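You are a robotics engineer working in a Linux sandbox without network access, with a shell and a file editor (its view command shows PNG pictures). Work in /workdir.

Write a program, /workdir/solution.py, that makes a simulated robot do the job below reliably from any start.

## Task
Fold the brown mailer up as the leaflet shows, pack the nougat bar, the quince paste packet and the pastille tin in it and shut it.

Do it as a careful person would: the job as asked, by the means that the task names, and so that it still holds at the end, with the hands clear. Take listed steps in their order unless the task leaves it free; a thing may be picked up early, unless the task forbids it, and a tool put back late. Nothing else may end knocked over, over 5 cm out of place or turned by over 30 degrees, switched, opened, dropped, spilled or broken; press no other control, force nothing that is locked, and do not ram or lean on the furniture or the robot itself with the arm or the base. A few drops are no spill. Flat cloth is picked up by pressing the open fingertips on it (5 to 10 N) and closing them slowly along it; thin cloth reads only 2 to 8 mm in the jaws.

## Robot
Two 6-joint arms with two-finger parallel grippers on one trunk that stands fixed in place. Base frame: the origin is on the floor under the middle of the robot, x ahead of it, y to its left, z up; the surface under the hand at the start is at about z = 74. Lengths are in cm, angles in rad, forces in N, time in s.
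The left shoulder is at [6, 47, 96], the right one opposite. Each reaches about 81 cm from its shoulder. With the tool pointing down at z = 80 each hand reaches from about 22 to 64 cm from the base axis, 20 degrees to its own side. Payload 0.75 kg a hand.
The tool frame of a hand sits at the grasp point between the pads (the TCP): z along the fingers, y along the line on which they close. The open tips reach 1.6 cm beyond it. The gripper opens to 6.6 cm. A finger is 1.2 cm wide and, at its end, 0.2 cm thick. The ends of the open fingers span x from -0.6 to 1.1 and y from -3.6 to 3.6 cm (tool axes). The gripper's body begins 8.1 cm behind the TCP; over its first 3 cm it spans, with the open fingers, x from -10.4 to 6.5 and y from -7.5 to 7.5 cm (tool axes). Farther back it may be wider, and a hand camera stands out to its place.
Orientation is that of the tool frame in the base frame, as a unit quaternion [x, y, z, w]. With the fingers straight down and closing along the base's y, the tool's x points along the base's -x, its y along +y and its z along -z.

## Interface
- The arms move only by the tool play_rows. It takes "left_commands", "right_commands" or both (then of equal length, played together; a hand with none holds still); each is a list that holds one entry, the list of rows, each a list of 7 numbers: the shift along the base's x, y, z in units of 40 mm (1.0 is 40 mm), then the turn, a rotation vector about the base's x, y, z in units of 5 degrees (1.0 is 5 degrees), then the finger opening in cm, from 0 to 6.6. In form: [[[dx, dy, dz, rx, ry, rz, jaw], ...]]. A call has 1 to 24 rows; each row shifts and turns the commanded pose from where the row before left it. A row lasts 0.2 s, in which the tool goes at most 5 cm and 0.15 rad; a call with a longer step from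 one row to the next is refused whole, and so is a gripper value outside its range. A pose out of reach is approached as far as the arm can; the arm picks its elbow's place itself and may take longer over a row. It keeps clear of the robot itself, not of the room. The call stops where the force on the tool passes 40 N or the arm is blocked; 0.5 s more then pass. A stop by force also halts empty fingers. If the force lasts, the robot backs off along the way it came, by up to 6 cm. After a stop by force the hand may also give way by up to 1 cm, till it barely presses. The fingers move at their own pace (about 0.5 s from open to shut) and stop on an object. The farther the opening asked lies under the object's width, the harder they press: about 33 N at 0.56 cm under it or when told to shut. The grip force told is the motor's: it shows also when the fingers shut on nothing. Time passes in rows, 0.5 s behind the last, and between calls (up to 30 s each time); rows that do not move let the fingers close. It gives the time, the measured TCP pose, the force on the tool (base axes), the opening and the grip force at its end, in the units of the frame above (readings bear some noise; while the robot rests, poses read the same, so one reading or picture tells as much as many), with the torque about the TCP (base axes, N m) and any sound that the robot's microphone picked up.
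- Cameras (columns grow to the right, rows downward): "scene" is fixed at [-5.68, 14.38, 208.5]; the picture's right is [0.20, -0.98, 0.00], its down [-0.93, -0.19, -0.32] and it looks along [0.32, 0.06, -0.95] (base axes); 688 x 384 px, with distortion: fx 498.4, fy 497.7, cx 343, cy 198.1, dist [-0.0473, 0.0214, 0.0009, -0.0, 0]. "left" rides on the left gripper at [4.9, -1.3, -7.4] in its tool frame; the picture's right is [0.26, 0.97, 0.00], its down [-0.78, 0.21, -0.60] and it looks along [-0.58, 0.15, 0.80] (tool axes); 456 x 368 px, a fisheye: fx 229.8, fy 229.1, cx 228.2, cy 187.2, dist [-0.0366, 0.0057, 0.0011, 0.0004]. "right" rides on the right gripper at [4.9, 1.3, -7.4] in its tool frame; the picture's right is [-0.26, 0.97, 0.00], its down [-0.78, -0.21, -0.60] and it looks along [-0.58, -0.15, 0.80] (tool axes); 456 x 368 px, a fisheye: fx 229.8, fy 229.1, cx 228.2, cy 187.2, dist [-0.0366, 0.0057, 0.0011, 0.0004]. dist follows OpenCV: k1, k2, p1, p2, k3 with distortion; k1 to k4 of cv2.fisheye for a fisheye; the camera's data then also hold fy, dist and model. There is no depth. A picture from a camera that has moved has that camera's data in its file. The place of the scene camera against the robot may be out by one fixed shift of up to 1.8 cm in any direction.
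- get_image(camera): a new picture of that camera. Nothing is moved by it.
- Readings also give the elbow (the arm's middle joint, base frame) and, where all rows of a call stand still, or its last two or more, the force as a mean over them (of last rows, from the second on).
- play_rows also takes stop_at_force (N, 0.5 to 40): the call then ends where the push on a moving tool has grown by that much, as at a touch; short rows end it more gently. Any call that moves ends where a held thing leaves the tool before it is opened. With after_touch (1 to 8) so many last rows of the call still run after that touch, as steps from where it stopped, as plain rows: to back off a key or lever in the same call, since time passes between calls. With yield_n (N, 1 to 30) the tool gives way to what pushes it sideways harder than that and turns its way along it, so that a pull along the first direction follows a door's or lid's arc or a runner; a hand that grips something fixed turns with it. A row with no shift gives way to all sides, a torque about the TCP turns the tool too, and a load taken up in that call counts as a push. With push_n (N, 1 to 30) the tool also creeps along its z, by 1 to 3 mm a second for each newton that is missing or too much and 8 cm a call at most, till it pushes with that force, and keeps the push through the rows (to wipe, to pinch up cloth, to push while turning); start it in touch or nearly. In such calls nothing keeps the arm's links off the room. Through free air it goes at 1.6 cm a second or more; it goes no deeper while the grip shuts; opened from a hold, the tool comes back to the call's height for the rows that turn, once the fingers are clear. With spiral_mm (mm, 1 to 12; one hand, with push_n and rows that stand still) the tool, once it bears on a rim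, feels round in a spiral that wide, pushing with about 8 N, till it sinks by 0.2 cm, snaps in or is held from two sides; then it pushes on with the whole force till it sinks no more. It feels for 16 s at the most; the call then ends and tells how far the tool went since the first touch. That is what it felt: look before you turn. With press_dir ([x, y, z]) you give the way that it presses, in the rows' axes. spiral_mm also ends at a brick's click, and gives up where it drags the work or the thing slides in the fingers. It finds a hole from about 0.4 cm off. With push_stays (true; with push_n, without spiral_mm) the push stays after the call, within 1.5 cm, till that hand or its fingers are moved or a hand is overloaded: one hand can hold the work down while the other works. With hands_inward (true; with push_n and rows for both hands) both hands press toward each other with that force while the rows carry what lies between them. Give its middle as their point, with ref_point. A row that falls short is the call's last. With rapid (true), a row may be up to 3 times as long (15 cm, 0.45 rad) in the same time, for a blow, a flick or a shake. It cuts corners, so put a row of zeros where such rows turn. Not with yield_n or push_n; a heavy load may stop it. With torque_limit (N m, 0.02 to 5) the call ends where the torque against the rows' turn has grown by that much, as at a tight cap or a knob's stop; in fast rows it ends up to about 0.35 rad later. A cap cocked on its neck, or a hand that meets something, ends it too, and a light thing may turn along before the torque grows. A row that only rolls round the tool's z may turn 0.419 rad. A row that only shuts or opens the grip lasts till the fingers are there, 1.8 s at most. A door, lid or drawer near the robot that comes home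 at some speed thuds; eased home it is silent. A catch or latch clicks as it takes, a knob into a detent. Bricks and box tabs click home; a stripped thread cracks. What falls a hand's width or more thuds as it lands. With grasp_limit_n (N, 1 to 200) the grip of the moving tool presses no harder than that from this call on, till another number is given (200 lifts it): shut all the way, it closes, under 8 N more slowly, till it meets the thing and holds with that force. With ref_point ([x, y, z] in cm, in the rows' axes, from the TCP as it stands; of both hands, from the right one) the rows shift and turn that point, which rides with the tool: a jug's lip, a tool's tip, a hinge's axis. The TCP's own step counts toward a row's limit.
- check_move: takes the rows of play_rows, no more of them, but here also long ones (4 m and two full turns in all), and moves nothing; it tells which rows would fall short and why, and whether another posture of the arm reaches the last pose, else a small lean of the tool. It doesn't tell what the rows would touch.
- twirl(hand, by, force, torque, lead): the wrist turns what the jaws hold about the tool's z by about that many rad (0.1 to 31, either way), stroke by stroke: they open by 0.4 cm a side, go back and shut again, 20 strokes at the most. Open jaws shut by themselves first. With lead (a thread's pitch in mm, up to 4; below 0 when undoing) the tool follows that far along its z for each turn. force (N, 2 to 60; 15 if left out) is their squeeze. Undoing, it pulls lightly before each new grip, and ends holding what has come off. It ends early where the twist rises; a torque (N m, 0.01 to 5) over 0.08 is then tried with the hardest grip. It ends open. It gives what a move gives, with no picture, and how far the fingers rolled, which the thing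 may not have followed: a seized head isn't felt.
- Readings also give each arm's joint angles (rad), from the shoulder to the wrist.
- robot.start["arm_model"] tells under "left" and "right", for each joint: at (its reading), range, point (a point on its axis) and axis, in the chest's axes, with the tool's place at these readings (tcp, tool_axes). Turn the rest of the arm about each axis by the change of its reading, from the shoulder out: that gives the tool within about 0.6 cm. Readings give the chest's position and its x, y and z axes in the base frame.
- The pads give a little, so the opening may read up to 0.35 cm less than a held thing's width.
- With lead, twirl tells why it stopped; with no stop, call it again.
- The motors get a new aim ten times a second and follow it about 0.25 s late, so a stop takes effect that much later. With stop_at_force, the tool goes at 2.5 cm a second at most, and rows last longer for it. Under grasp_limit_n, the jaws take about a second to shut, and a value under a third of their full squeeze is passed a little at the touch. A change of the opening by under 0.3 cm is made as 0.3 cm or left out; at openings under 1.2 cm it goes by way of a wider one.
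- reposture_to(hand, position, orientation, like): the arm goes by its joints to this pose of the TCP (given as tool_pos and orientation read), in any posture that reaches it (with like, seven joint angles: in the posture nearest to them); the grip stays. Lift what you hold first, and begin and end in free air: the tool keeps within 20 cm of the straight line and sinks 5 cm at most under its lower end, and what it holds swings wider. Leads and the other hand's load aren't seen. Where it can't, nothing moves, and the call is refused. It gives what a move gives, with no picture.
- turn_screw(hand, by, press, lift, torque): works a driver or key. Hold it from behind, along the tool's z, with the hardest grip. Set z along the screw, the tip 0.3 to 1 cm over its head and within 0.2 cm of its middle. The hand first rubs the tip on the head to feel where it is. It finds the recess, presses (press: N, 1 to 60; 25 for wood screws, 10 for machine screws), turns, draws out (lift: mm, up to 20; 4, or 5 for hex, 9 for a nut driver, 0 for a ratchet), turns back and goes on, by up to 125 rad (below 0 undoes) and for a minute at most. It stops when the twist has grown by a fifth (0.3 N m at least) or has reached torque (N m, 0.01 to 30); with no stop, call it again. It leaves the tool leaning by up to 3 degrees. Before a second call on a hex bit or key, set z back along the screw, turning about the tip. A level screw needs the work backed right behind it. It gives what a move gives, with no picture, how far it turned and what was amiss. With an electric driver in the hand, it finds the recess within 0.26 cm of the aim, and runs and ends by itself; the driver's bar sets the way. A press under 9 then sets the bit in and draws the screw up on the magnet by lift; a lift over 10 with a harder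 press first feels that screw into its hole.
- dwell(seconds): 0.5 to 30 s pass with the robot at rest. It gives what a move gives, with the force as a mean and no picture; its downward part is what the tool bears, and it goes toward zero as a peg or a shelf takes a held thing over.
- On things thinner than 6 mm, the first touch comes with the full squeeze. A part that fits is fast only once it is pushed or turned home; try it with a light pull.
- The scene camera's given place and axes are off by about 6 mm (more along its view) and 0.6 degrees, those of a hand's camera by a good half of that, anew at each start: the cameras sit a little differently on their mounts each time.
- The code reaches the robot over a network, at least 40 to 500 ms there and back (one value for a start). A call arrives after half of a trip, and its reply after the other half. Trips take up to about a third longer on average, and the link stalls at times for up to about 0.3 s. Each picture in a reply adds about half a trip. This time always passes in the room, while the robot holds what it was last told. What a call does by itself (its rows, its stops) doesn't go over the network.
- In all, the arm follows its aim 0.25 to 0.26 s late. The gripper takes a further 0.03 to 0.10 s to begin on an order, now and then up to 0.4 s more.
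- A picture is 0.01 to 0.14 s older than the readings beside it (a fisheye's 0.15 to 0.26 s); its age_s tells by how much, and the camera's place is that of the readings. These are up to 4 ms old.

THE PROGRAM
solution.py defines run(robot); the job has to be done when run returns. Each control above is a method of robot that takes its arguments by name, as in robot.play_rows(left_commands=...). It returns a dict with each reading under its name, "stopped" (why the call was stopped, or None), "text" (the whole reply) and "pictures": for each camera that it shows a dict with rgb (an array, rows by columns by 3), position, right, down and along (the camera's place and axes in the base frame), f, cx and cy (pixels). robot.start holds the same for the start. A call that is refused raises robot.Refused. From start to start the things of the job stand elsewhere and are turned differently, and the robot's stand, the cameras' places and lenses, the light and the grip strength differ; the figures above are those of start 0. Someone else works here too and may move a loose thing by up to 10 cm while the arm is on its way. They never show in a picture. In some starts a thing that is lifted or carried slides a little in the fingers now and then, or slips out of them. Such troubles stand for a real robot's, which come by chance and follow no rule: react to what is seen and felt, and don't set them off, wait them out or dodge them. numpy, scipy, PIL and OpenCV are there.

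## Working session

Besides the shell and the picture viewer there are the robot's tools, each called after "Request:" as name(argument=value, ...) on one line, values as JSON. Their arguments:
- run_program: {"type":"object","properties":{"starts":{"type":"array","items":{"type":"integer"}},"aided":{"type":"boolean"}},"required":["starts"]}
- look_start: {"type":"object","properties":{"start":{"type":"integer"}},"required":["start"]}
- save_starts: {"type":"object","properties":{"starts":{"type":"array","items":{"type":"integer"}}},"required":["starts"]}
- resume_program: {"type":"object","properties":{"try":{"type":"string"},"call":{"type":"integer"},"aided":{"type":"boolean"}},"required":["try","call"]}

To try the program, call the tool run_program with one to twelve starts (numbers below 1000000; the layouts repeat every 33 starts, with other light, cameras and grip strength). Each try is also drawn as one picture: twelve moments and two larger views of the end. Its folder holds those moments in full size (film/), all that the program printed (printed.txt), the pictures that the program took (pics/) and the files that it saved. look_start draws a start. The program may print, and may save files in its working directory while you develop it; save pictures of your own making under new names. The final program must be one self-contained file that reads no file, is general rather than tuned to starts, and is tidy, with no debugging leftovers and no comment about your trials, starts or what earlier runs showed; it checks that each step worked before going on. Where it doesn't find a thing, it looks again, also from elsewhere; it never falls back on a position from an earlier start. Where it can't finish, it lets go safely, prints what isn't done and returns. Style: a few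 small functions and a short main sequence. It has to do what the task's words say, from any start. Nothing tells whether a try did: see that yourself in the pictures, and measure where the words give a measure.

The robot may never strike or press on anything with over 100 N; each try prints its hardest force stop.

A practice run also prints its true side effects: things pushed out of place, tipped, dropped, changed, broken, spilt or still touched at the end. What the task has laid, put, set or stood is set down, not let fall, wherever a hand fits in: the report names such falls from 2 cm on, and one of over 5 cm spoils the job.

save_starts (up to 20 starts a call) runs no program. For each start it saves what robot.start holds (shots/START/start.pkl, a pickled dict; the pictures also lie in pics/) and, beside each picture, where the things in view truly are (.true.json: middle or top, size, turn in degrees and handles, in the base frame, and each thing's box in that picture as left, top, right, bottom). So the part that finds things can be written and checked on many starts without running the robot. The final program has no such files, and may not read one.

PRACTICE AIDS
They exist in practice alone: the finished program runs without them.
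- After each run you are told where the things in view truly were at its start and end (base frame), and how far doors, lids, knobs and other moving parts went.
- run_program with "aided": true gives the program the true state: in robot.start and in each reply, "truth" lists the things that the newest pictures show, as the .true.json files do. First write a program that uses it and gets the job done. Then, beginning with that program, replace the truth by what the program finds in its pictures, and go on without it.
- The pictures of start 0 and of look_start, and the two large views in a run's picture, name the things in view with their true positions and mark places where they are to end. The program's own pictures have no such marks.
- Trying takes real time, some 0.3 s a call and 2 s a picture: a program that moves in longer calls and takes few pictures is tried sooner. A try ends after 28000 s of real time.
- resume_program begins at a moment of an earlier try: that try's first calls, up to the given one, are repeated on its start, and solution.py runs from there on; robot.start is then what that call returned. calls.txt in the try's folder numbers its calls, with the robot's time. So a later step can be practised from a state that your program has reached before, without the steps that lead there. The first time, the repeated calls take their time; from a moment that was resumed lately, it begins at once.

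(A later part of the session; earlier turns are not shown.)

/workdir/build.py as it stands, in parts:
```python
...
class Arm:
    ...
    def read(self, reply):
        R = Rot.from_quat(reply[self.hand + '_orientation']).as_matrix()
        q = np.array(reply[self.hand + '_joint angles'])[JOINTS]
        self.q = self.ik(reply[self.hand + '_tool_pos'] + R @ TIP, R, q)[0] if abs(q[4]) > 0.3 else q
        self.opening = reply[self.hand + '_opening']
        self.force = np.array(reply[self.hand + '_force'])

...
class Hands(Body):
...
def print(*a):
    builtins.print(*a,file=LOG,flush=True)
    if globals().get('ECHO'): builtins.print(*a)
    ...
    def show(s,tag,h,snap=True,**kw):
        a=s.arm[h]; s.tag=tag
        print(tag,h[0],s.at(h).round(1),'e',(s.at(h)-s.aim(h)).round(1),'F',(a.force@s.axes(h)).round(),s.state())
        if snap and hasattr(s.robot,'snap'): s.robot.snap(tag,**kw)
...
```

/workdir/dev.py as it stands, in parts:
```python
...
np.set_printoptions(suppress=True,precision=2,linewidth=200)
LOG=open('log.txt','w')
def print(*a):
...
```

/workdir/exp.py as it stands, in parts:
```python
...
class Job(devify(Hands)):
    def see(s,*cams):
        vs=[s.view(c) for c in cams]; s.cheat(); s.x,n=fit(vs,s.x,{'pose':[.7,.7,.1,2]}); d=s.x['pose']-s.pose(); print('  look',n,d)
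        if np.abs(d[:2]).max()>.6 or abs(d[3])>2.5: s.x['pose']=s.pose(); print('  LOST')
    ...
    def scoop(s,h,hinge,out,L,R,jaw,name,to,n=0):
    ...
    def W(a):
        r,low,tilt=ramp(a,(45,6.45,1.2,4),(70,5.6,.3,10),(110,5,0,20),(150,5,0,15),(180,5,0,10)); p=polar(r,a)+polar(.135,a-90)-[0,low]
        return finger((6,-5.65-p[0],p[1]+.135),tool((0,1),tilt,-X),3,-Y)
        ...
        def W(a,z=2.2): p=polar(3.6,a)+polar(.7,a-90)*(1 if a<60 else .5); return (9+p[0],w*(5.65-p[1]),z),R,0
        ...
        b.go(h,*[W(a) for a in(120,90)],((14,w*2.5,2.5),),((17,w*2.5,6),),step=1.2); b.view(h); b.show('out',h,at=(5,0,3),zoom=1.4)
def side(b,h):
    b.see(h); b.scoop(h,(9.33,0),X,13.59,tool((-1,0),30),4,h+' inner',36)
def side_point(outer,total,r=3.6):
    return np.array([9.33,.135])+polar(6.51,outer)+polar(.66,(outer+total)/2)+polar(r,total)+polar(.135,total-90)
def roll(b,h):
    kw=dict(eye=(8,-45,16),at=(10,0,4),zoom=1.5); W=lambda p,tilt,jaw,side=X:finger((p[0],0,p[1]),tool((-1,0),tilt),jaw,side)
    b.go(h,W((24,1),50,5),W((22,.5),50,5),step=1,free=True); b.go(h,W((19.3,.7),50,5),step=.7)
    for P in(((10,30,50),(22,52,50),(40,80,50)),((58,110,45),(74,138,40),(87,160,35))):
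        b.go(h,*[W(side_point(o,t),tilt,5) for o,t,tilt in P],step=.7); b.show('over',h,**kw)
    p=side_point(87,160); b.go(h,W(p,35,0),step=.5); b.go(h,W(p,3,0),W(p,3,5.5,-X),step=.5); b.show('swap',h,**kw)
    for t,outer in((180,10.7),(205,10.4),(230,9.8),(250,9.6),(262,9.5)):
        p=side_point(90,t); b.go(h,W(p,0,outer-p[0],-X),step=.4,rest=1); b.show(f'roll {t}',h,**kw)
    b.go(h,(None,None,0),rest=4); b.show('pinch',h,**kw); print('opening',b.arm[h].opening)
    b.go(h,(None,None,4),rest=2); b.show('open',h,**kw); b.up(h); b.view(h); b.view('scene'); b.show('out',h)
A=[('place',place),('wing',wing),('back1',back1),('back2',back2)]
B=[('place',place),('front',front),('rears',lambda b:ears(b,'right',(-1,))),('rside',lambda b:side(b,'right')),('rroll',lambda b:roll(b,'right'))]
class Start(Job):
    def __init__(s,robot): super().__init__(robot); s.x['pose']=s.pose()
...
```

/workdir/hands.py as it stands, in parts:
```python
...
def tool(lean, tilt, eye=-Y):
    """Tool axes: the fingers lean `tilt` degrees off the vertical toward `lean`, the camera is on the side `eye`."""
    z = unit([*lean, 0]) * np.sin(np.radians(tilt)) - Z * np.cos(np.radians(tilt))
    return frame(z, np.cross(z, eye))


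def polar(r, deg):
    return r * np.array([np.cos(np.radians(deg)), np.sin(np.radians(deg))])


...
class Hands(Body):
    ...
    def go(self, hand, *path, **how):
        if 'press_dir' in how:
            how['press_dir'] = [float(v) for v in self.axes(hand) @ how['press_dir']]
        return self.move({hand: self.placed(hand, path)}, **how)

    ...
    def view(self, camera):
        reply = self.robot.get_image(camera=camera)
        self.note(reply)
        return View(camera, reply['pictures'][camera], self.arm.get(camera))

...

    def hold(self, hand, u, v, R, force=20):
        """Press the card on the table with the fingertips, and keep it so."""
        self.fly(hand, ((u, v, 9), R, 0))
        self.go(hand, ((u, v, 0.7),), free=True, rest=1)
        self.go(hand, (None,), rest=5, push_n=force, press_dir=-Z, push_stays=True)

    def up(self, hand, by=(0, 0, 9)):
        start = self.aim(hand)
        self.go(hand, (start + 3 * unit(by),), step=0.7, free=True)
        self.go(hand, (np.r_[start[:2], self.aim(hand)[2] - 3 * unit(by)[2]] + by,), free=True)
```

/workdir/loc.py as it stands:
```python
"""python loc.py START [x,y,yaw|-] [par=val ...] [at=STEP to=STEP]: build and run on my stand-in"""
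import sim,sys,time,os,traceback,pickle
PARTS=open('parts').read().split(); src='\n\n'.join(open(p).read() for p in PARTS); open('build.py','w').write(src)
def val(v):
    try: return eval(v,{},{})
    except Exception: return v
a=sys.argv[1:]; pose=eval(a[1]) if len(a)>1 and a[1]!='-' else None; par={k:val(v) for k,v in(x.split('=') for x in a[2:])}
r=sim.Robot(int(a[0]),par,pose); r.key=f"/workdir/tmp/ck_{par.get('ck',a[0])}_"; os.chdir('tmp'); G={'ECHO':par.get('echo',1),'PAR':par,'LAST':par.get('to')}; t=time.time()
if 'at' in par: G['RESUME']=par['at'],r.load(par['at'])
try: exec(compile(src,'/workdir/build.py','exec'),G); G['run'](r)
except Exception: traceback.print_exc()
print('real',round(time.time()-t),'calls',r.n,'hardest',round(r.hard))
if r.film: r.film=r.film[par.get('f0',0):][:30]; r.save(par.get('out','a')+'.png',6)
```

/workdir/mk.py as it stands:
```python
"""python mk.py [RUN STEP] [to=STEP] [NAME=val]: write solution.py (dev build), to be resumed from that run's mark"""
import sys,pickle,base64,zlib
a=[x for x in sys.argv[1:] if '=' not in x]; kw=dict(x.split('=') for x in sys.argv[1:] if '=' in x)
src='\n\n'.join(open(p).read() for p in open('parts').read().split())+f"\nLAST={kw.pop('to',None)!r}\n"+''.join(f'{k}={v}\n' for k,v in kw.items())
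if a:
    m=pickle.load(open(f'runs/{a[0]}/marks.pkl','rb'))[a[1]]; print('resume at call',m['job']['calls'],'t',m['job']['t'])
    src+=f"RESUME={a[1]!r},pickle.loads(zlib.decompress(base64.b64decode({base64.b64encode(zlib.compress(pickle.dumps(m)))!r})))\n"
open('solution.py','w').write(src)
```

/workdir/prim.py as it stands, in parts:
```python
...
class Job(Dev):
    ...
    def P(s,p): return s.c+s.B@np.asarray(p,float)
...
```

View /workdir/tmp/a.png

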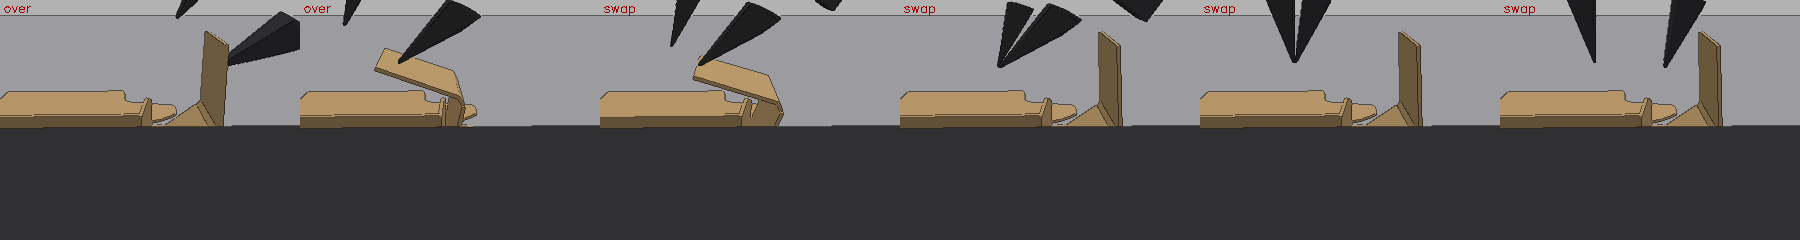

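```bash
cd /workdir && python - <<'E'
s=open('/workdir/exp.py').read()
a=s.index("def side(b,h)"); b=s.index("A=[('place'")
s=s[:a]+'''def side(b,h):
    b.see(h); b.scoop(h,(16.3,0),X,6.62,tool((-1,0),30),4,h+' inner',70)
def side_point(outer,total,r):
    return np.array([9.33,.135])+polar(6.51,outer)+polar(.66,(outer+total)/2)+polar(r,total)+polar(.135,total-90)
def tips(P,Q):
    d=np.subtract(Q,P); return (P[0]+d[0]/2,0,P[1]+d[1]/2),tool((-1,0),np.degrees(np.arctan2(-d[1],d[0]))),np.hypot(*d)
def roll(b,h):
    kw=dict(eye=(9,-24,26),at=(10,0,4),zoom=1.3); W=lambda p,tilt:((p[0],0,p[1]),tool((-1,0),tilt),0)
    b.go(h,W((25,2.5),50),W((22.5,1),50),step=1,free=True); b.go(h,W((19.5,1.2),50),step=.7); b.show('under',h,**kw)
    for P in(((8,55,50),(30,85,50)),((60,120,42),(85,145,30))):
        b.go(h,*[W(side_point(o,t,2),tilt) for o,t,tilt in P],step=.7); b.show('over',h,**kw)
    p=side_point(85,145,2); b.go(h,tips(p,p+polar(5,-30)),step=.4); b.show('open',h,**kw)
    for o,t,r,Q in((88,165,3,(10.3,5.2)),(90,190,3.5,(9.8,4.6)),(90,220,3.8,(9.7,3.6)),(90,245,4,(9.6,2.8)),(90,262,4,(9.5,2.6))):
        b.go(h,tips(side_point(o,t,r),Q),step=.4,rest=1); b.show(f'roll {t}',h,**kw)
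    b.go(h,(None,None,0),rest=4); b.show('pinch',h,**kw); print('opening',b.arm[h].opening)
    b.go(h,(None,None,4),rest=2); b.show('open',h,**kw); b.up(h); b.view(h); b.view('scene'); b.show('out',h)
'''+s[b:]
open('/workdir/exp.py','w').write(s)
s=open('/workdir/hands.py').read()
s=s.replace("self.go(hand, (None,), rest=5, push_n=force","self.go(hand, (None,), rest=6, push_n=force").replace("force=20","force=18")
open('/workdir/hands.py','w').write(s)
E
timeout 570 python loc.py 26 - at=rside 2>&1 | cut -c1-130 | grep -v look | head -40
```

```text
== rside call 55 t 111.7
down r [21.6  0.   1. ] e [-0.  0.  0.] F [  2. -10.  11.] box[0.1 0.1 0.1] F=74 Rfe=80
in r [21.6  0.   1.1] e [0.7 0.  0.1] F [ 25. -10.  22.] box[0.1 0.1 0.1] F=74 Rfe=80
ease r [21.1 -0.2  1. ] e [ 0.  -0.2 -1.4] F [ 6.  3. -7.] box[ 0.2 -0.   0.5] F=74 Rfe=80
rise r [20.9 -0.3  2.3] e [ 0.  -0.3 -1.6] F [ 8.  2. -8.] box[ 0.2 -0.   0.7] F=74 Ro=5 Rfe=80
rise r [20.7 -0.3  3.8] e [ 0.  -0.3 -1.6] F [ 8.  1. -8.] box[ 0.2 -0.1  0.8] F=74 Ro=12 Rfe=80
rise r [19.6 -0.3  5.5] e [ 0.  -0.3 -1.4] F [ 1.  2. -9.] box[ 0.2 -0.1  0.8] F=74 Ro=2 Rt=17 Ri=19 Rfe=80
rise r [15.8 -0.1  7.6] e [ 0.  -0.1 -0.8] F [ 4. -3. -2.] box[ 0.2 -0.1  0.8] F=74 Rt=15 Ri=65 Rfe=80
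off r [22.8  0.3  3.5] e [ 0.  0. -0.] F [-2. -1.  9.] box[0.1 0.  0.2] F=74 Rt=13 Ri=39 Rfe=80
== rroll call 69 t 135.5
under r [19.4  0.1  1.3] e [-0.1  0.1  0.1] F [ 5. -8. 11.] box[0.1 0.  0.2] F=74 Rt=13 Ri=39 Rfe=80
over r [15.5  0.1  6. ] e [-0.1  0.1  0.1] F [ 2.  1. -9.] box[0.1 0.  0.2] F=74 Ro=27 Rt=23 Ri=46 Rfe=80
over r [7.8 0.  8.8] e [-0.2  0.   0.3] F [10. -9.  5.] box[0.1 0.  0.2] F=74 Ro=74 Rt=31 Ri=48 Rfe=84
open r [10.  -0.   7.5] e [-0.2 -0.   0.3] F [-10.   9.  -5.] box[0.1 0.  0.2] F=74 Ro=30 Rt=54 Ri=61 Rfe=80
roll 165 r [7.8 0.2 7.8] e [-0.5  0.2  1.2] F [ 12. -11.  15.] box[0.1 0.  0.1] F=80 Ro=48 Rt=89 Ri=31 Rfe=133
roll 190 r [7.2 0.1 6. ] e [-0.3  0.1  0.4] F [11. -9.  5.] box[0.1 0.  0.1] F=64 Ro=46 Rt=83 Ri=59 Rfe=132
roll 220 r [ 7.3 -0.   4.5] e [-0.4 -0.   0.4] F [12. -9.  5.] box[0.1 0.  0.1] F=64 Ro=39 Rt=86 Ri=67 Rfe=127
roll 245 r [ 7.8 -0.   3.4] e [-0.5 -0.   0.4] F [12. -9.  5.] box[0.1 0.  0.1] F=65 Ro=29 Rt=87 Ri=73 Rfe=115
roll 262 r [ 8.2 -0.1  3.1] e [-0.5 -0.1  0.4] F [13. -9.  5.] box[0.1 0.  0.1] F=66 Ro=22 Rt=86 Ri=75 Rfe=104
pinch r [ 8.2 -0.1  3. ] e [-0.5 -0.1  0.4] F [12. -9.  5.] box[0.1 0.  0.1] F=67 Ro=18 Rt=81 Ri=71 Rfe=93
opening 0
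open r [ 7.9 -0.1  3.2] e [-0.8 -0.1  0.5] F [ 8. -7.  5.] box[0.1 0.  0.1] F=69 Rt=50 Ri=100 Rfe=83
out r [ 8.8 -0.  11.6] e [ 0. -0. -0.] F [-1.  1. -6.] box[0.1 0.  0.1] F=69 Ro=27 Rt=52 Ri=53 Rfe=83
== end call 85 t 163.7
time 163.7
real 14 calls 30 hardest 35
```

```bash
cd /workdir && python - <<'E'
s=open('/workdir/exp.py').read()
a=s.index("def roll(b,h)"); b=s.index("    b.go(h,(None,None,0),rest=4); b.show('pinch',h,**kw); print")
s=s[:a]+'''ROLL=[((19,2.3),(19.9,1.1)),((16.3,5.2),(17.9,2.1)),((12.6,7.4),(14.1,3.3)),((10,8.1),(11.7,4.2)),((7.2,8.4),(10.1,4.9)),((5.4,6.6),(9.7,4.6)),((5.6,4.3),(9.7,3.4)),((6.9,3),(9.6,2.8)),((8,2.6),(9.5,2.6))]
def roll(b,h):
    kw=dict(eye=(9,-24,26),at=(10,0,4),zoom=1.3)
    b.go(h,tips((25,4),(25.9,2.8)),tips((23,2.2),(23.9,1)),step=1,free=True)
    for P,Q in ROLL: b.go(h,tips(P,Q),step=.5); b.show('roll',h,**kw)
'''+s[b:]
open('/workdir/exp.py','w').write(s)
E
timeout 570 python loc.py 26 - at=rroll 2>&1 | cut -c1-130 | grep -v look | head -40
```

```text
== rroll call 69 t 135.5
roll r [19.3  0.1  1.8] e [-0.1  0.1  0.1] F [ 5. -8. 11.] box[0.1 0.  0.2] F=74 Rt=14 Ri=40 Rfe=80
roll r [17.   0.1  3.7] e [-0.1  0.1  0.1] F [ 5. -7. 11.] box[0.1 0.  0.2] F=74 Ro=16 Rt=28 Ri=48 Rfe=80
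roll r [13.2  0.1  5.4] e [-0.1  0.1  0.1] F [ 5. -7. 11.] box[0.1 0.  0.2] F=74 Ro=43 Rt=37 Ri=51 Rfe=80
roll r [10.7  0.1  6.3] e [-0.1  0.1  0.1] F [ 3.  0. -8.] box[0.1 0.  0.2] F=74 Ro=63 Rt=33 Ri=49 Rfe=80
roll r [8.6 0.  6.7] e [-0.   0.   0.1] F [ 2.  1. -8.] box[0.1 0.  0.2] F=74 Ro=83 Rt=29 Ri=45 Rfe=87
roll r [ 7.2 -0.   6. ] e [-0.3 -0.   0.4] F [11. -9.  5.] box[0.1 0.  0.2] F=74 Ro=91 Rt=39 Ri=53 Rfe=94
roll r [ 7.2 -0.   4.4] e [-0.5 -0.   0.5] F [13. -9.  6.] box[0.1 0.  0.2] F=75 Ro=93 Rt=47 Ri=75 Rfe=100
roll r [7.9 0.  3.9] e [-0.4  0.   1. ] F [ 18. -12.  12.] box[0.1 0.  0.2] F=75 Ro=92 Rt=46 Ri=100 Rfe=96
roll r [8.6 0.  3.7] e [-0.2  0.   1.1] F [ 20. -12.  14.] box[0.1 0.  0.2] F=77 Ro=88 Rt=63 Ri=100 Rfe=89
TEXT [' a click']
pinch r [8.9 0.1 3.4] e [0.1 0.1 0.8] F [14. -7. 12.] box[ 0.1 -0.1  0.1] F=82 Ro=90 Rt=81 Ri=100 Rfe=90
opening 0.81
open r [8.2 0.  3. ] e [-0.5  0.   0.4] F [11. -7.  6.] box[ 0.1 -0.1  0.1] F=83 Ro=89 Rt=82 Ri=97 Rfe=89
out r [ 8.7 -0.  11.6] e [-0. -0. -0.] F [-0.  2. -6.] box[ 0.1 -0.1  0.1] F=83 Ro=89 Rt=82 Ri=97 Rfe=89
== end call 85 t 161.7
time 161.7
real 9 calls 16 hardest 28
```

```bash
cd /workdir && python mk.py STOPS=5
```

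```text
(no output)
```

Request:
run_program(starts=[6,26], aided=true)

```text
start 6: the program ran to its end; ended at 0 s after 0 calls; force stops 0; side effects: none; picture: runs/014_start6/film.png
truly, at the start (base frame, cm): brown mailer middle [34.0, 12.4, 74.1], turned -94.0 degrees; nougat bar middle [26.1, 46.5, 74.8], turned 12.0 degrees; brown mailer inside top [34.4, 12.4, 74.3], turned -94.0 degrees; quince paste packet middle [24.4, -17.4, 74.8], turned -137.0 degrees; pastille tin middle [40.6, 44.3, 74.8], turned 46.0 degrees; brown mailer right outer wall middle [33.2, -0.1, 74.1], turned to -0.0 degrees (shut 90.0, open 0.0); brown mailer right front ear middle [24.5, 1.5, 74.1], turned to -0.0 degrees (shut 90.0, open 0.0); brown mailer right wall top middle [33.0, -3.7, 74.1], turned to 0.0 degrees (shut 90.0, open 0.0); brown mailer right inner wall middle [32.7, -7.2, 74.1], turned to 0.0 degrees (shut 90.0, open 0.0); brown mailer front wall middle [25.1, 13.0, 74.1], turned to 0.0 degrees (shut 90.0, open 0.0); brown mailer right back ear middle [42.0, 0.4, 74.1], turned to 0.0 degrees (shut 90.0, open 0.0); brown mailer back wall middle [42.9, 11.9, 74.1], turned to -0.0 degrees (shut 90.0, open 0.0); brown mailer left inner wall middle [35.3, 32.1, 74.1], turned to 0.0 degrees (shut 90.0, open 0.0); brown mailer right lid wing middle [51.0, 0.7, 74.1], turned to 0.0 degrees (shut 90.0, open 0.0); brown mailer left front ear middle [26.0, 24.5, 74.1], turned to -0.0 degrees (shut 90.0, open 0.0); brown mailer left outer wall middle [34.8, 25.0, 74.1], turned to -0.0 degrees (shut 90.0, open 0.0)
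truly, at the end (base frame, cm): brown mailer middle [34.0, 12.4, 74.1], turned -94.0 degrees; nougat bar middle [26.1, 46.5, 74.8], turned 12.0 degrees; brown mailer inside top [34.4, 12.4, 74.3], turned -94.0 degrees; quince paste packet middle [24.4, -17.4, 74.8], turned -137.0 degrees; pastille tin middle [40.6, 44.3, 74.8], turned 46.0 degrees; brown mailer right outer wall middle [33.2, -0.1, 74.1], turned to -0.0 degrees (shut 90.0, open 0.0); brown mailer right front ear middle [24.5, 1.5, 74.1], turned to -0.0 degrees (shut 90.0, open 0.0); brown mailer right wall top middle [33.0, -3.7, 74.1], turned to 0.0 degrees (shut 90.0, open 0.0); brown mailer right inner wall middle [32.7, -7.2, 74.1], turned to 0.0 degrees (shut 90.0, open 0.0); brown mailer front wall middle [25.1, 13.0, 74.1], turned to 0.0 degrees (shut 90.0, open 0.0); brown mailer right back ear middle [42.0, 0.4, 74.1], turned to 0.0 degrees (shut 90.0, open 0.0); brown mailer back wall middle [42.9, 11.9, 74.1], turned to -0.0 degrees (shut 90.0, open 0.0); brown mailer left inner wall middle [35.3, 32.1, 74.1], turned to 0.0 degrees (shut 90.0, open 0.0); brown mailer right lid wing middle [51.0, 0.7, 74.1], turned to 0.0 degrees (shut 90.0, open 0.0); brown mailer left front ear middle [26.0, 24.5, 74.1], turned to -0.0 degrees (shut 90.0, open 0.0); brown mailer left outer wall middle [34.8, 25.0, 74.1], turned to -0.0 degrees (shut 90.0, open 0.0)
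truly, parts that move: brown mailer right outer wall turns from 90 (shut) to 0 (open) degrees: -0 at the start, -0 to -0 on the way, -0 at the end; brown mailer right front ear turns from 90 (shut) to 0 (open) degrees: -0 at the start, -0 to -0 on the way, -0 at the end; brown mailer right wall top turns from 90 (shut) to 0 (open) degrees: 0 at the start, 0 to 0 on the way, 0 at the end; brown mailer right inner wall turns from 90 (shut) to 0 (open) degrees: 0 at the start, 0 to 0 on the way, 0 at the end; brown mailer front wall turns from 90 (shut) to 0 (open) degrees: 0 at the start, 0 to 0 on the way, 0 at the end; brown mailer right back ear turns from 90 (shut) to 0 (open) degrees: 0 at the start, 0 to 0 on the way, 0 at the end; brown mailer back wall turns from 90 (shut) to 0 (open) degrees: -0 at the start, -0 to -0 on the way, -0 at the end; brown mailer left inner wall turns from 90 (shut) to 0 (open) degrees: 0 at the start, 0 to 0 on the way, 0 at the end

start 26: the program ran to its end; ended at 0 s after 0 calls; force stops 0; side effects: none; picture: runs/014_start26/film.png
truly, at the start (base frame, cm): brown mailer middle [35.4, 8.8, 74.1], turned -106.0 degrees; nougat bar middle [24.3, 36.8, 74.8], turned -24.0 degrees; brown mailer inside top [35.8, 8.7, 74.3], turned -106.0 degrees; quince paste packet middle [24.2, -23.4, 74.8], turned -14.0 degrees; pastille tin middle [45.0, 44.9, 74.8], turned -174.0 degrees; brown mailer right outer wall middle [31.8, -3.3, 74.1], turned to -0.0 degrees (shut 90.0, open 0.0); brown mailer right back ear middle [40.6, -4.7, 74.1], turned to 0.0 degrees (shut 90.0, open 0.0); brown mailer right wall top middle [30.8, -6.7, 74.1], turned to 0.0 degrees (shut 90.0, open 0.0); brown mailer right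 inner wall middle [29.8, -10.1, 74.1], turned to 0.0 degrees (shut 90.0, open 0.0); brown mailer left inner wall middle [41.0, 27.7, 74.1], turned to 0.0 degrees (shut 90.0, open 0.0); brown mailer right front ear middle [23.7, 0.2, 74.1], turned to -0.0 degrees (shut 90.0, open 0.0); brown mailer back wall middle [43.9, 6.3, 74.1], turned to -0.0 degrees (shut 90.0, open 0.0); brown mailer right lid wing middle [49.3, -6.4, 74.1], turned to 0.0 degrees (shut 90.0, open 0.0); brown mailer left wall top middle [40.0, 24.3, 74.1], turned to 0.0 degrees (shut 90.0, open 0.0); brown mailer left front ear middle [30.2, 22.3, 74.1], turned to -0.0 degrees (shut 90.0, open 0.0); brown mailer left outer wall middle [38.9, 20.9, 74.1], turned to -0.0 degrees (shut 90.0, open 0.0)
truly, at the end (base frame, cm): brown mailer middle [35.4, 8.8, 74.1], turned -106.0 degrees; nougat bar middle [24.3, 36.8, 74.8], turned -24.0 degrees; brown mailer inside top [35.8, 8.7, 74.3], turned -106.0 degrees; quince paste packet middle [24.2, -23.4, 74.8], turned -14.0 degrees; pastille tin middle [45.0, 44.9, 74.8], turned -174.0 degrees; brown mailer right outer wall middle [31.8, -3.3, 74.1], turned to -0.0 degrees (shut 90.0, open 0.0); brown mailer right back ear middle [40.6, -4.7, 74.1], turned to 0.0 degrees (shut 90.0, open 0.0); brown mailer right wall top middle [30.8, -6.7, 74.1], turned to 0.0 degrees (shut 90.0, open 0.0); brown mailer right inner wall middle [29.8, -10.1, 74.1], turned to 0.0 degrees (shut 90.0, open 0.0); brown mailer left inner wall middle [41.0, 27.7, 74.1], turned to 0.0 degrees (shut 90.0, open 0.0); brown mailer right front ear middle [23.7, 0.2, 74.1], turned to -0.0 degrees (shut 90.0, open 0.0); brown mailer back wall middle [43.9, 6.3, 74.1], turned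 to -0.0 degrees (shut 90.0, open 0.0); brown mailer right lid wing middle [49.3, -6.4, 74.1], turned to 0.0 degrees (shut 90.0, open 0.0); brown mailer left wall top middle [40.0, 24.3, 74.1], turned to 0.0 degrees (shut 90.0, open 0.0); brown mailer left front ear middle [30.2, 22.3, 74.1], turned to -0.0 degrees (shut 90.0, open 0.0); brown mailer left outer wall middle [38.9, 20.9, 74.1], turned to -0.0 degrees (shut 90.0, open 0.0)
truly, parts that move: brown mailer right outer wall turns from 90 (shut) to 0 (open) degrees: -0 at the start, -0 to -0 on the way, -0 at the end; brown mailer right back ear turns from 90 (shut) to 0 (open) degrees: 0 at the start, 0 to 0 on the way, 0 at the end; brown mailer right wall top turns from 90 (shut) to 0 (open) degrees: 0 at the start, 0 to 0 on the way, 0 at the end; brown mailer right inner wall turns from 90 (shut) to 0 (open) degrees: 0 at the start, 0 to 0 on the way, 0 at the end; brown mailer left inner wall turns from 90 (shut) to 0 (open) degrees: 0 at the start, 0 to 0 on the way, 0 at the end; brown mailer right front ear turns from 90 (shut) to 0 (open) degrees: -0 at the start, -0 to -0 on the way, -0 at the end; brown mailer back wall turns from 90 (shut) to 0 (open) degrees: -0 at the start, -0 to -0 on the way, -0 at the end; brown mailer right lid wing turns from 90 (shut) to 0 (open) degrees: 0 at the start, 0 to 0 on the way, 0 at the end
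```

```bash
cd /workdir; cat runs/014_start6/log.txt | tail -20; cat runs/014_start6/printed.txt | tail; tail -5 solution.py | cut -c1-200
```

```text
== place call 0 t 0
Traceback (most recent call last):
  File "solution.py", line 593, in play
    for name,step in STEPS[names.index(R[0]) if R else 0:names.index(last)+1]: b.mark(name); step(b)
                                                                               ~~~~~~^^^^^^
  File "solution.py", line 572, in mark
    if hasattr(s.robot,'snap'): s.robot.store(name,s.marks[name])
                                ~~~~~~~~~~~~~^^^^^^^^^^^^^^^^^^^^
TypeError: Robot.__getattr__.<locals>.call() takes 0 positional arguments but 2 were given

time 0
    m=[t for t in robot.start['truth'] if t['name']=='brown mailer'][0]
    play(Start,robot,globals().get('PLAN') or (A if m['centre'][0]<34.5 else B))

LAST=None
STOPS=5
```

```bash
cd /workdir && sed -i "s/hasattr(s.robot,'snap')/LOCAL/g" dev.py exp.py && sed -i "s/^LOG=open/LOCAL='PAR' in globals()\nLOG=open/" dev.py && grep -c LOCAL dev.py exp.py && python mk.py STOPS=5
```

```text
dev.py:4
exp.py:1
```

Request:
run_program(starts=[6,26], aided=true)

```text
start 6: the program ran to its end; ended at 3 s after 2 calls; force stops 0; side effects: none; picture: runs/015_start6/film.png
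truly, at the start (base frame, cm): brown mailer middle [34.0, 12.4, 74.1], turned -94.0 degrees; nougat bar middle [26.1, 46.5, 74.8], turned 12.0 degrees; brown mailer inside top [34.4, 12.4, 74.3], turned -94.0 degrees; quince paste packet middle [24.4, -17.4, 74.8], turned -137.0 degrees; pastille tin middle [40.6, 44.3, 74.8], turned 46.0 degrees; brown mailer right outer wall middle [33.2, -0.1, 74.1], turned to -0.0 degrees (shut 90.0, open 0.0); brown mailer right front ear middle [24.5, 1.5, 74.1], turned to -0.0 degrees (shut 90.0, open 0.0); brown mailer right wall top middle [33.0, -3.7, 74.1], turned to 0.0 degrees (shut 90.0, open 0.0); brown mailer right inner wall middle [32.7, -7.2, 74.1], turned to 0.0 degrees (shut 90.0, open 0.0); brown mailer front wall middle [25.1, 13.0, 74.1], turned to 0.0 degrees (shut 90.0, open 0.0); brown mailer right back ear middle [42.0, 0.4, 74.1], turned to 0.0 degrees (shut 90.0, open 0.0); brown mailer back wall middle [42.9, 11.9, 74.1], turned to -0.0 degrees (shut 90.0, open 0.0); brown mailer left inner wall middle [35.3, 32.1, 74.1], turned to 0.0 degrees (shut 90.0, open 0.0); brown mailer right lid wing middle [51.0, 0.7, 74.1], turned to 0.0 degrees (shut 90.0, open 0.0); brown mailer left front ear middle [26.0, 24.5, 74.1], turned to -0.0 degrees (shut 90.0, open 0.0); brown mailer left outer wall middle [34.8, 25.0, 74.1], turned to -0.0 degrees (shut 90.0, open 0.0)
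truly, at the end (base frame, cm): brown mailer middle [34.0, 12.4, 74.1], turned -94.0 degrees; nougat bar middle [26.1, 46.5, 74.8], turned 12.0 degrees; brown mailer inside top [34.4, 12.4, 74.3], turned -94.0 degrees; quince paste packet middle [24.4, -17.4, 74.8], turned -137.0 degrees; pastille tin middle [40.6, 44.3, 74.8], turned 46.0 degrees; brown mailer left outer wall middle [34.8, 25.0, 74.1], turned to -0.0 degrees (shut 90.0, open 0.0); brown mailer right outer wall middle [33.2, -0.1, 74.1], turned to -0.0 degrees (shut 90.0, open 0.0); brown mailer right wall top middle [33.0, -3.7, 74.1], turned to 0.0 degrees (shut 90.0, open 0.0); brown mailer left wall top middle [35.0, 28.6, 74.1], turned to 0.0 degrees (shut 90.0, open 0.0); brown mailer left front ear middle [26.0, 24.5, 74.1], turned to -0.0 degrees (shut 90.0, open 0.0); brown mailer right front ear middle [24.5, 1.5, 74.1], turned to -0.0 degrees (shut 90.0, open 0.0); brown mailer right inner wall middle [32.7, -7.2, 74.1], turned to 0.0 degrees (shut 90.0, open 0.0); brown mailer left inner wall middle [35.3, 32.1, 74.1], turned to 0.0 degrees (shut 90.0, open 0.0); brown mailer left back ear middle [43.5, 23.3, 74.1], turned to 0.0 degrees (shut 90.0, open 0.0); brown mailer right back ear middle [42.0, 0.4, 74.1], turned to 0.0 degrees (shut 90.0, open 0.0); brown mailer front wall middle [25.1, 13.0, 74.1], turned to 0.0 degrees (shut 90.0, open 0.0)
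truly, parts that move: brown mailer right outer wall turns from 90 (shut) to 0 (open) degrees: -0 at the start, -0 to -0 on the way, -0 at the end; brown mailer right front ear turns from 90 (shut) to 0 (open) degrees: -0 at the start, -0 to -0 on the way, -0 at the end; brown mailer right wall top turns from 90 (shut) to 0 (open) degrees: 0 at the start, 0 to 0 on the way, 0 at the end; brown mailer right inner wall turns from 90 (shut) to 0 (open) degrees: 0 at the start, 0 to 0 on the way, 0 at the end; brown mailer front wall turns from 90 (shut) to 0 (open) degrees: 0 at the start, 0 to 0 on the way, 0 at the end; brown mailer right back ear turns from 90 (shut) to 0 (open) degrees: 0 at the start, 0 to 0 on the way, 0 at the end; brown mailer back wall turns from 90 (shut) to 0 (open) degrees: -0 at the start, -0 to -0 on the way, -0 at the end; brown mailer left inner wall turns from 90 (shut) to 0 (open) degrees: 0 at the start, 0 to 0 on the way, 0 at the end

start 26: the program ran to its end; ended at 3 s after 2 calls; force stops 0; side effects: none; picture: runs/015_start26/film.png
truly, at the start (base frame, cm): brown mailer middle [35.4, 8.8, 74.1], turned -106.0 degrees; nougat bar middle [24.3, 36.8, 74.8], turned -24.0 degrees; brown mailer inside top [35.8, 8.7, 74.3], turned -106.0 degrees; quince paste packet middle [24.2, -23.4, 74.8], turned -14.0 degrees; pastille tin middle [45.0, 44.9, 74.8], turned -174.0 degrees; brown mailer right outer wall middle [31.8, -3.3, 74.1], turned to -0.0 degrees (shut 90.0, open 0.0); brown mailer right back ear middle [40.6, -4.7, 74.1], turned to 0.0 degrees (shut 90.0, open 0.0); brown mailer right wall top middle [30.8, -6.7, 74.1], turned to 0.0 degrees (shut 90.0, open 0.0); brown mailer right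 inner wall middle [29.8, -10.1, 74.1], turned to 0.0 degrees (shut 90.0, open 0.0); brown mailer left inner wall middle [41.0, 27.7, 74.1], turned to 0.0 degrees (shut 90.0, open 0.0); brown mailer right front ear middle [23.7, 0.2, 74.1], turned to -0.0 degrees (shut 90.0, open 0.0); brown mailer back wall middle [43.9, 6.3, 74.1], turned to -0.0 degrees (shut 90.0, open 0.0); brown mailer right lid wing middle [49.3, -6.4, 74.1], turned to 0.0 degrees (shut 90.0, open 0.0); brown mailer left wall top middle [40.0, 24.3, 74.1], turned to 0.0 degrees (shut 90.0, open 0.0); brown mailer left front ear middle [30.2, 22.3, 74.1], turned to -0.0 degrees (shut 90.0, open 0.0); brown mailer left outer wall middle [38.9, 20.9, 74.1], turned to -0.0 degrees (shut 90.0, open 0.0)
truly, at the end (base frame, cm): brown mailer middle [35.4, 8.8, 74.1], turned -106.0 degrees; nougat bar middle [24.3, 36.8, 74.8], turned -24.0 degrees; brown mailer inside top [35.8, 8.7, 74.3], turned -106.0 degrees; quince paste packet middle [24.2, -23.4, 74.8], turned -14.0 degrees; pastille tin middle [45.0, 44.9, 74.8], turned -174.0 degrees; brown mailer right outer wall middle [31.8, -3.3, 74.1], turned to -0.0 degrees (shut 90.0, open 0.0); brown mailer right wall top middle [30.8, -6.7, 74.1], turned to 0.0 degrees (shut 90.0, open 0.0); brown mailer left outer wall middle [38.9, 20.9, 74.1], turned to -0.0 degrees (shut 90.0, open 0.0); brown mailer left wall top middle [40.0, 24.3, 74.1], turned to 0.0 degrees (shut 90.0, open 0.0); brown mailer right inner wall middle [29.8, -10.1, 74.1], turned to 0.0 degrees (shut 90.0, open 0.0); brown mailer left front ear middle [30.2, 22.3, 74.1], turned to -0.0 degrees (shut 90.0, open 0.0); brown mailer right front ear middle [23.7, 0.2, 74.1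], turned to -0.0 degrees (shut 90.0, open 0.0); brown mailer left inner wall middle [41.0, 27.7, 74.1], turned to 0.0 degrees (shut 90.0, open 0.0); brown mailer right back ear middle [40.6, -4.7, 74.1], turned to 0.0 degrees (shut 90.0, open 0.0); brown mailer left back ear middle [47.0, 17.3, 74.1], turned to 0.0 degrees (shut 90.0, open 0.0); brown mailer front wall middle [26.9, 11.3, 74.1], turned to 0.0 degrees (shut 90.0, open 0.0)
truly, parts that move: brown mailer right outer wall turns from 90 (shut) to 0 (open) degrees: -0 at the start, -0 to -0 on the way, -0 at the end; brown mailer right back ear turns from 90 (shut) to 0 (open) degrees: 0 at the start, 0 to 0 on the way, 0 at the end; brown mailer right wall top turns from 90 (shut) to 0 (open) degrees: 0 at the start, 0 to 0 on the way, 0 at the end; brown mailer right inner wall turns from 90 (shut) to 0 (open) degrees: 0 at the start, 0 to 0 on the way, 0 at the end; brown mailer left inner wall turns from 90 (shut) to 0 (open) degrees: 0 at the start, 0 to 0 on the way, 0 at the end; brown mailer right front ear turns from 90 (shut) to 0 (open) degrees: -0 at the start, -0 to -0 on the way, -0 at the end; brown mailer back wall turns from 90 (shut) to 0 (open) degrees: -0 at the start, -0 to -0 on the way, -0 at the end; brown mailer right lid wing turns from 90 (shut) to 0 (open) degrees: 0 at the start, 0 to 0 on the way, 0 at the end
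```

```bash
cd /workdir; ls; cat runs/015_start6/log.txt | tail -30; cat parts; wc -l *.py
```

```text
build.py
cam.py
comp.py
dev.py
exp.py
exp2.py
exp_.py
fake.py
fing.py
fing2.py
fing3.py
fitfric.py
fitk.py
hands.py
jt.py
kin.py
lib0.py
loc.py
log.txt
mk.py
mont.py
motion.py
parts
pics
pnp.py
prim.py
runs
shots
sim.py
solution.py
start0
tmp
top.py
vision.py
vt.py
== place call 0 t 0
Traceback (most recent call last):
  File "solution.py", line 594, in play
    for name,step in STEPS[names.index(R[0]) if R else 0:names.index(last)+1]: b.mark(name); step(b)
                                                                                             ~~~~^^^
  File "solution.py", line 638, in place
    def place(b): print('calib',b.calibrate(),b.x['pose']-b.pose(),np.degrees(b.x['left joints']),np.degrees(b.x['right joints'])); b.drag(WORK)
                                ~~~~~~~~~~~^^
  File "solution.py", line 514, in calibrate
    views += [self.view(h) for h in HANDS]
              ~~~~~~~~~^^^
  File "solution.py", line 566, in view
    v=super().view(c)
  File "solution.py", line 499, in view
    self.note(reply)
    ~~~~~~~~~^^^^^^^
  File "solution.py", line 555, in note
    super().note(rep); s.take(rep); s.t=rep['time_s']; s.calls+=1
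    ~~~~~~~~~~~~^^^^^
  File "solution.py", line 146, in note
    arm.read(reply)
    ~~~~~~~~^^^^^^^
  File "solution.py", line 58, in read
    R = Rot.from_quat(reply[self.hand + '_orientation']).as_matrix()
                      ~~~~~^^^^^^^^^^^^^^^^^^^^^^^^^^^^
KeyError: 'left_orientation'

time 2.4
motion.py vision.py hands.py dev.py exp.py
   697 build.py
    22 cam.py
    25 comp.py
    64 dev.py
    97 exp.py
    98 exp2.py
    98 exp_.py
    37 fake.py
    25 fing.py
    43 fing2.py
    11 fing3.py
    22 fitfric.py
    17 fitk.py
    92 hands.py
    12 jt.py
    25 kin.py
    80 lib0.py
    13 loc.py
     8 mk.py
    15 mont.py
   209 motion.py
    51 pnp.py
    36 prim.py
   167 sim.py
   701 solution.py
    12 top.py
   228 vision.py
    22 vt.py
  2927 total
```

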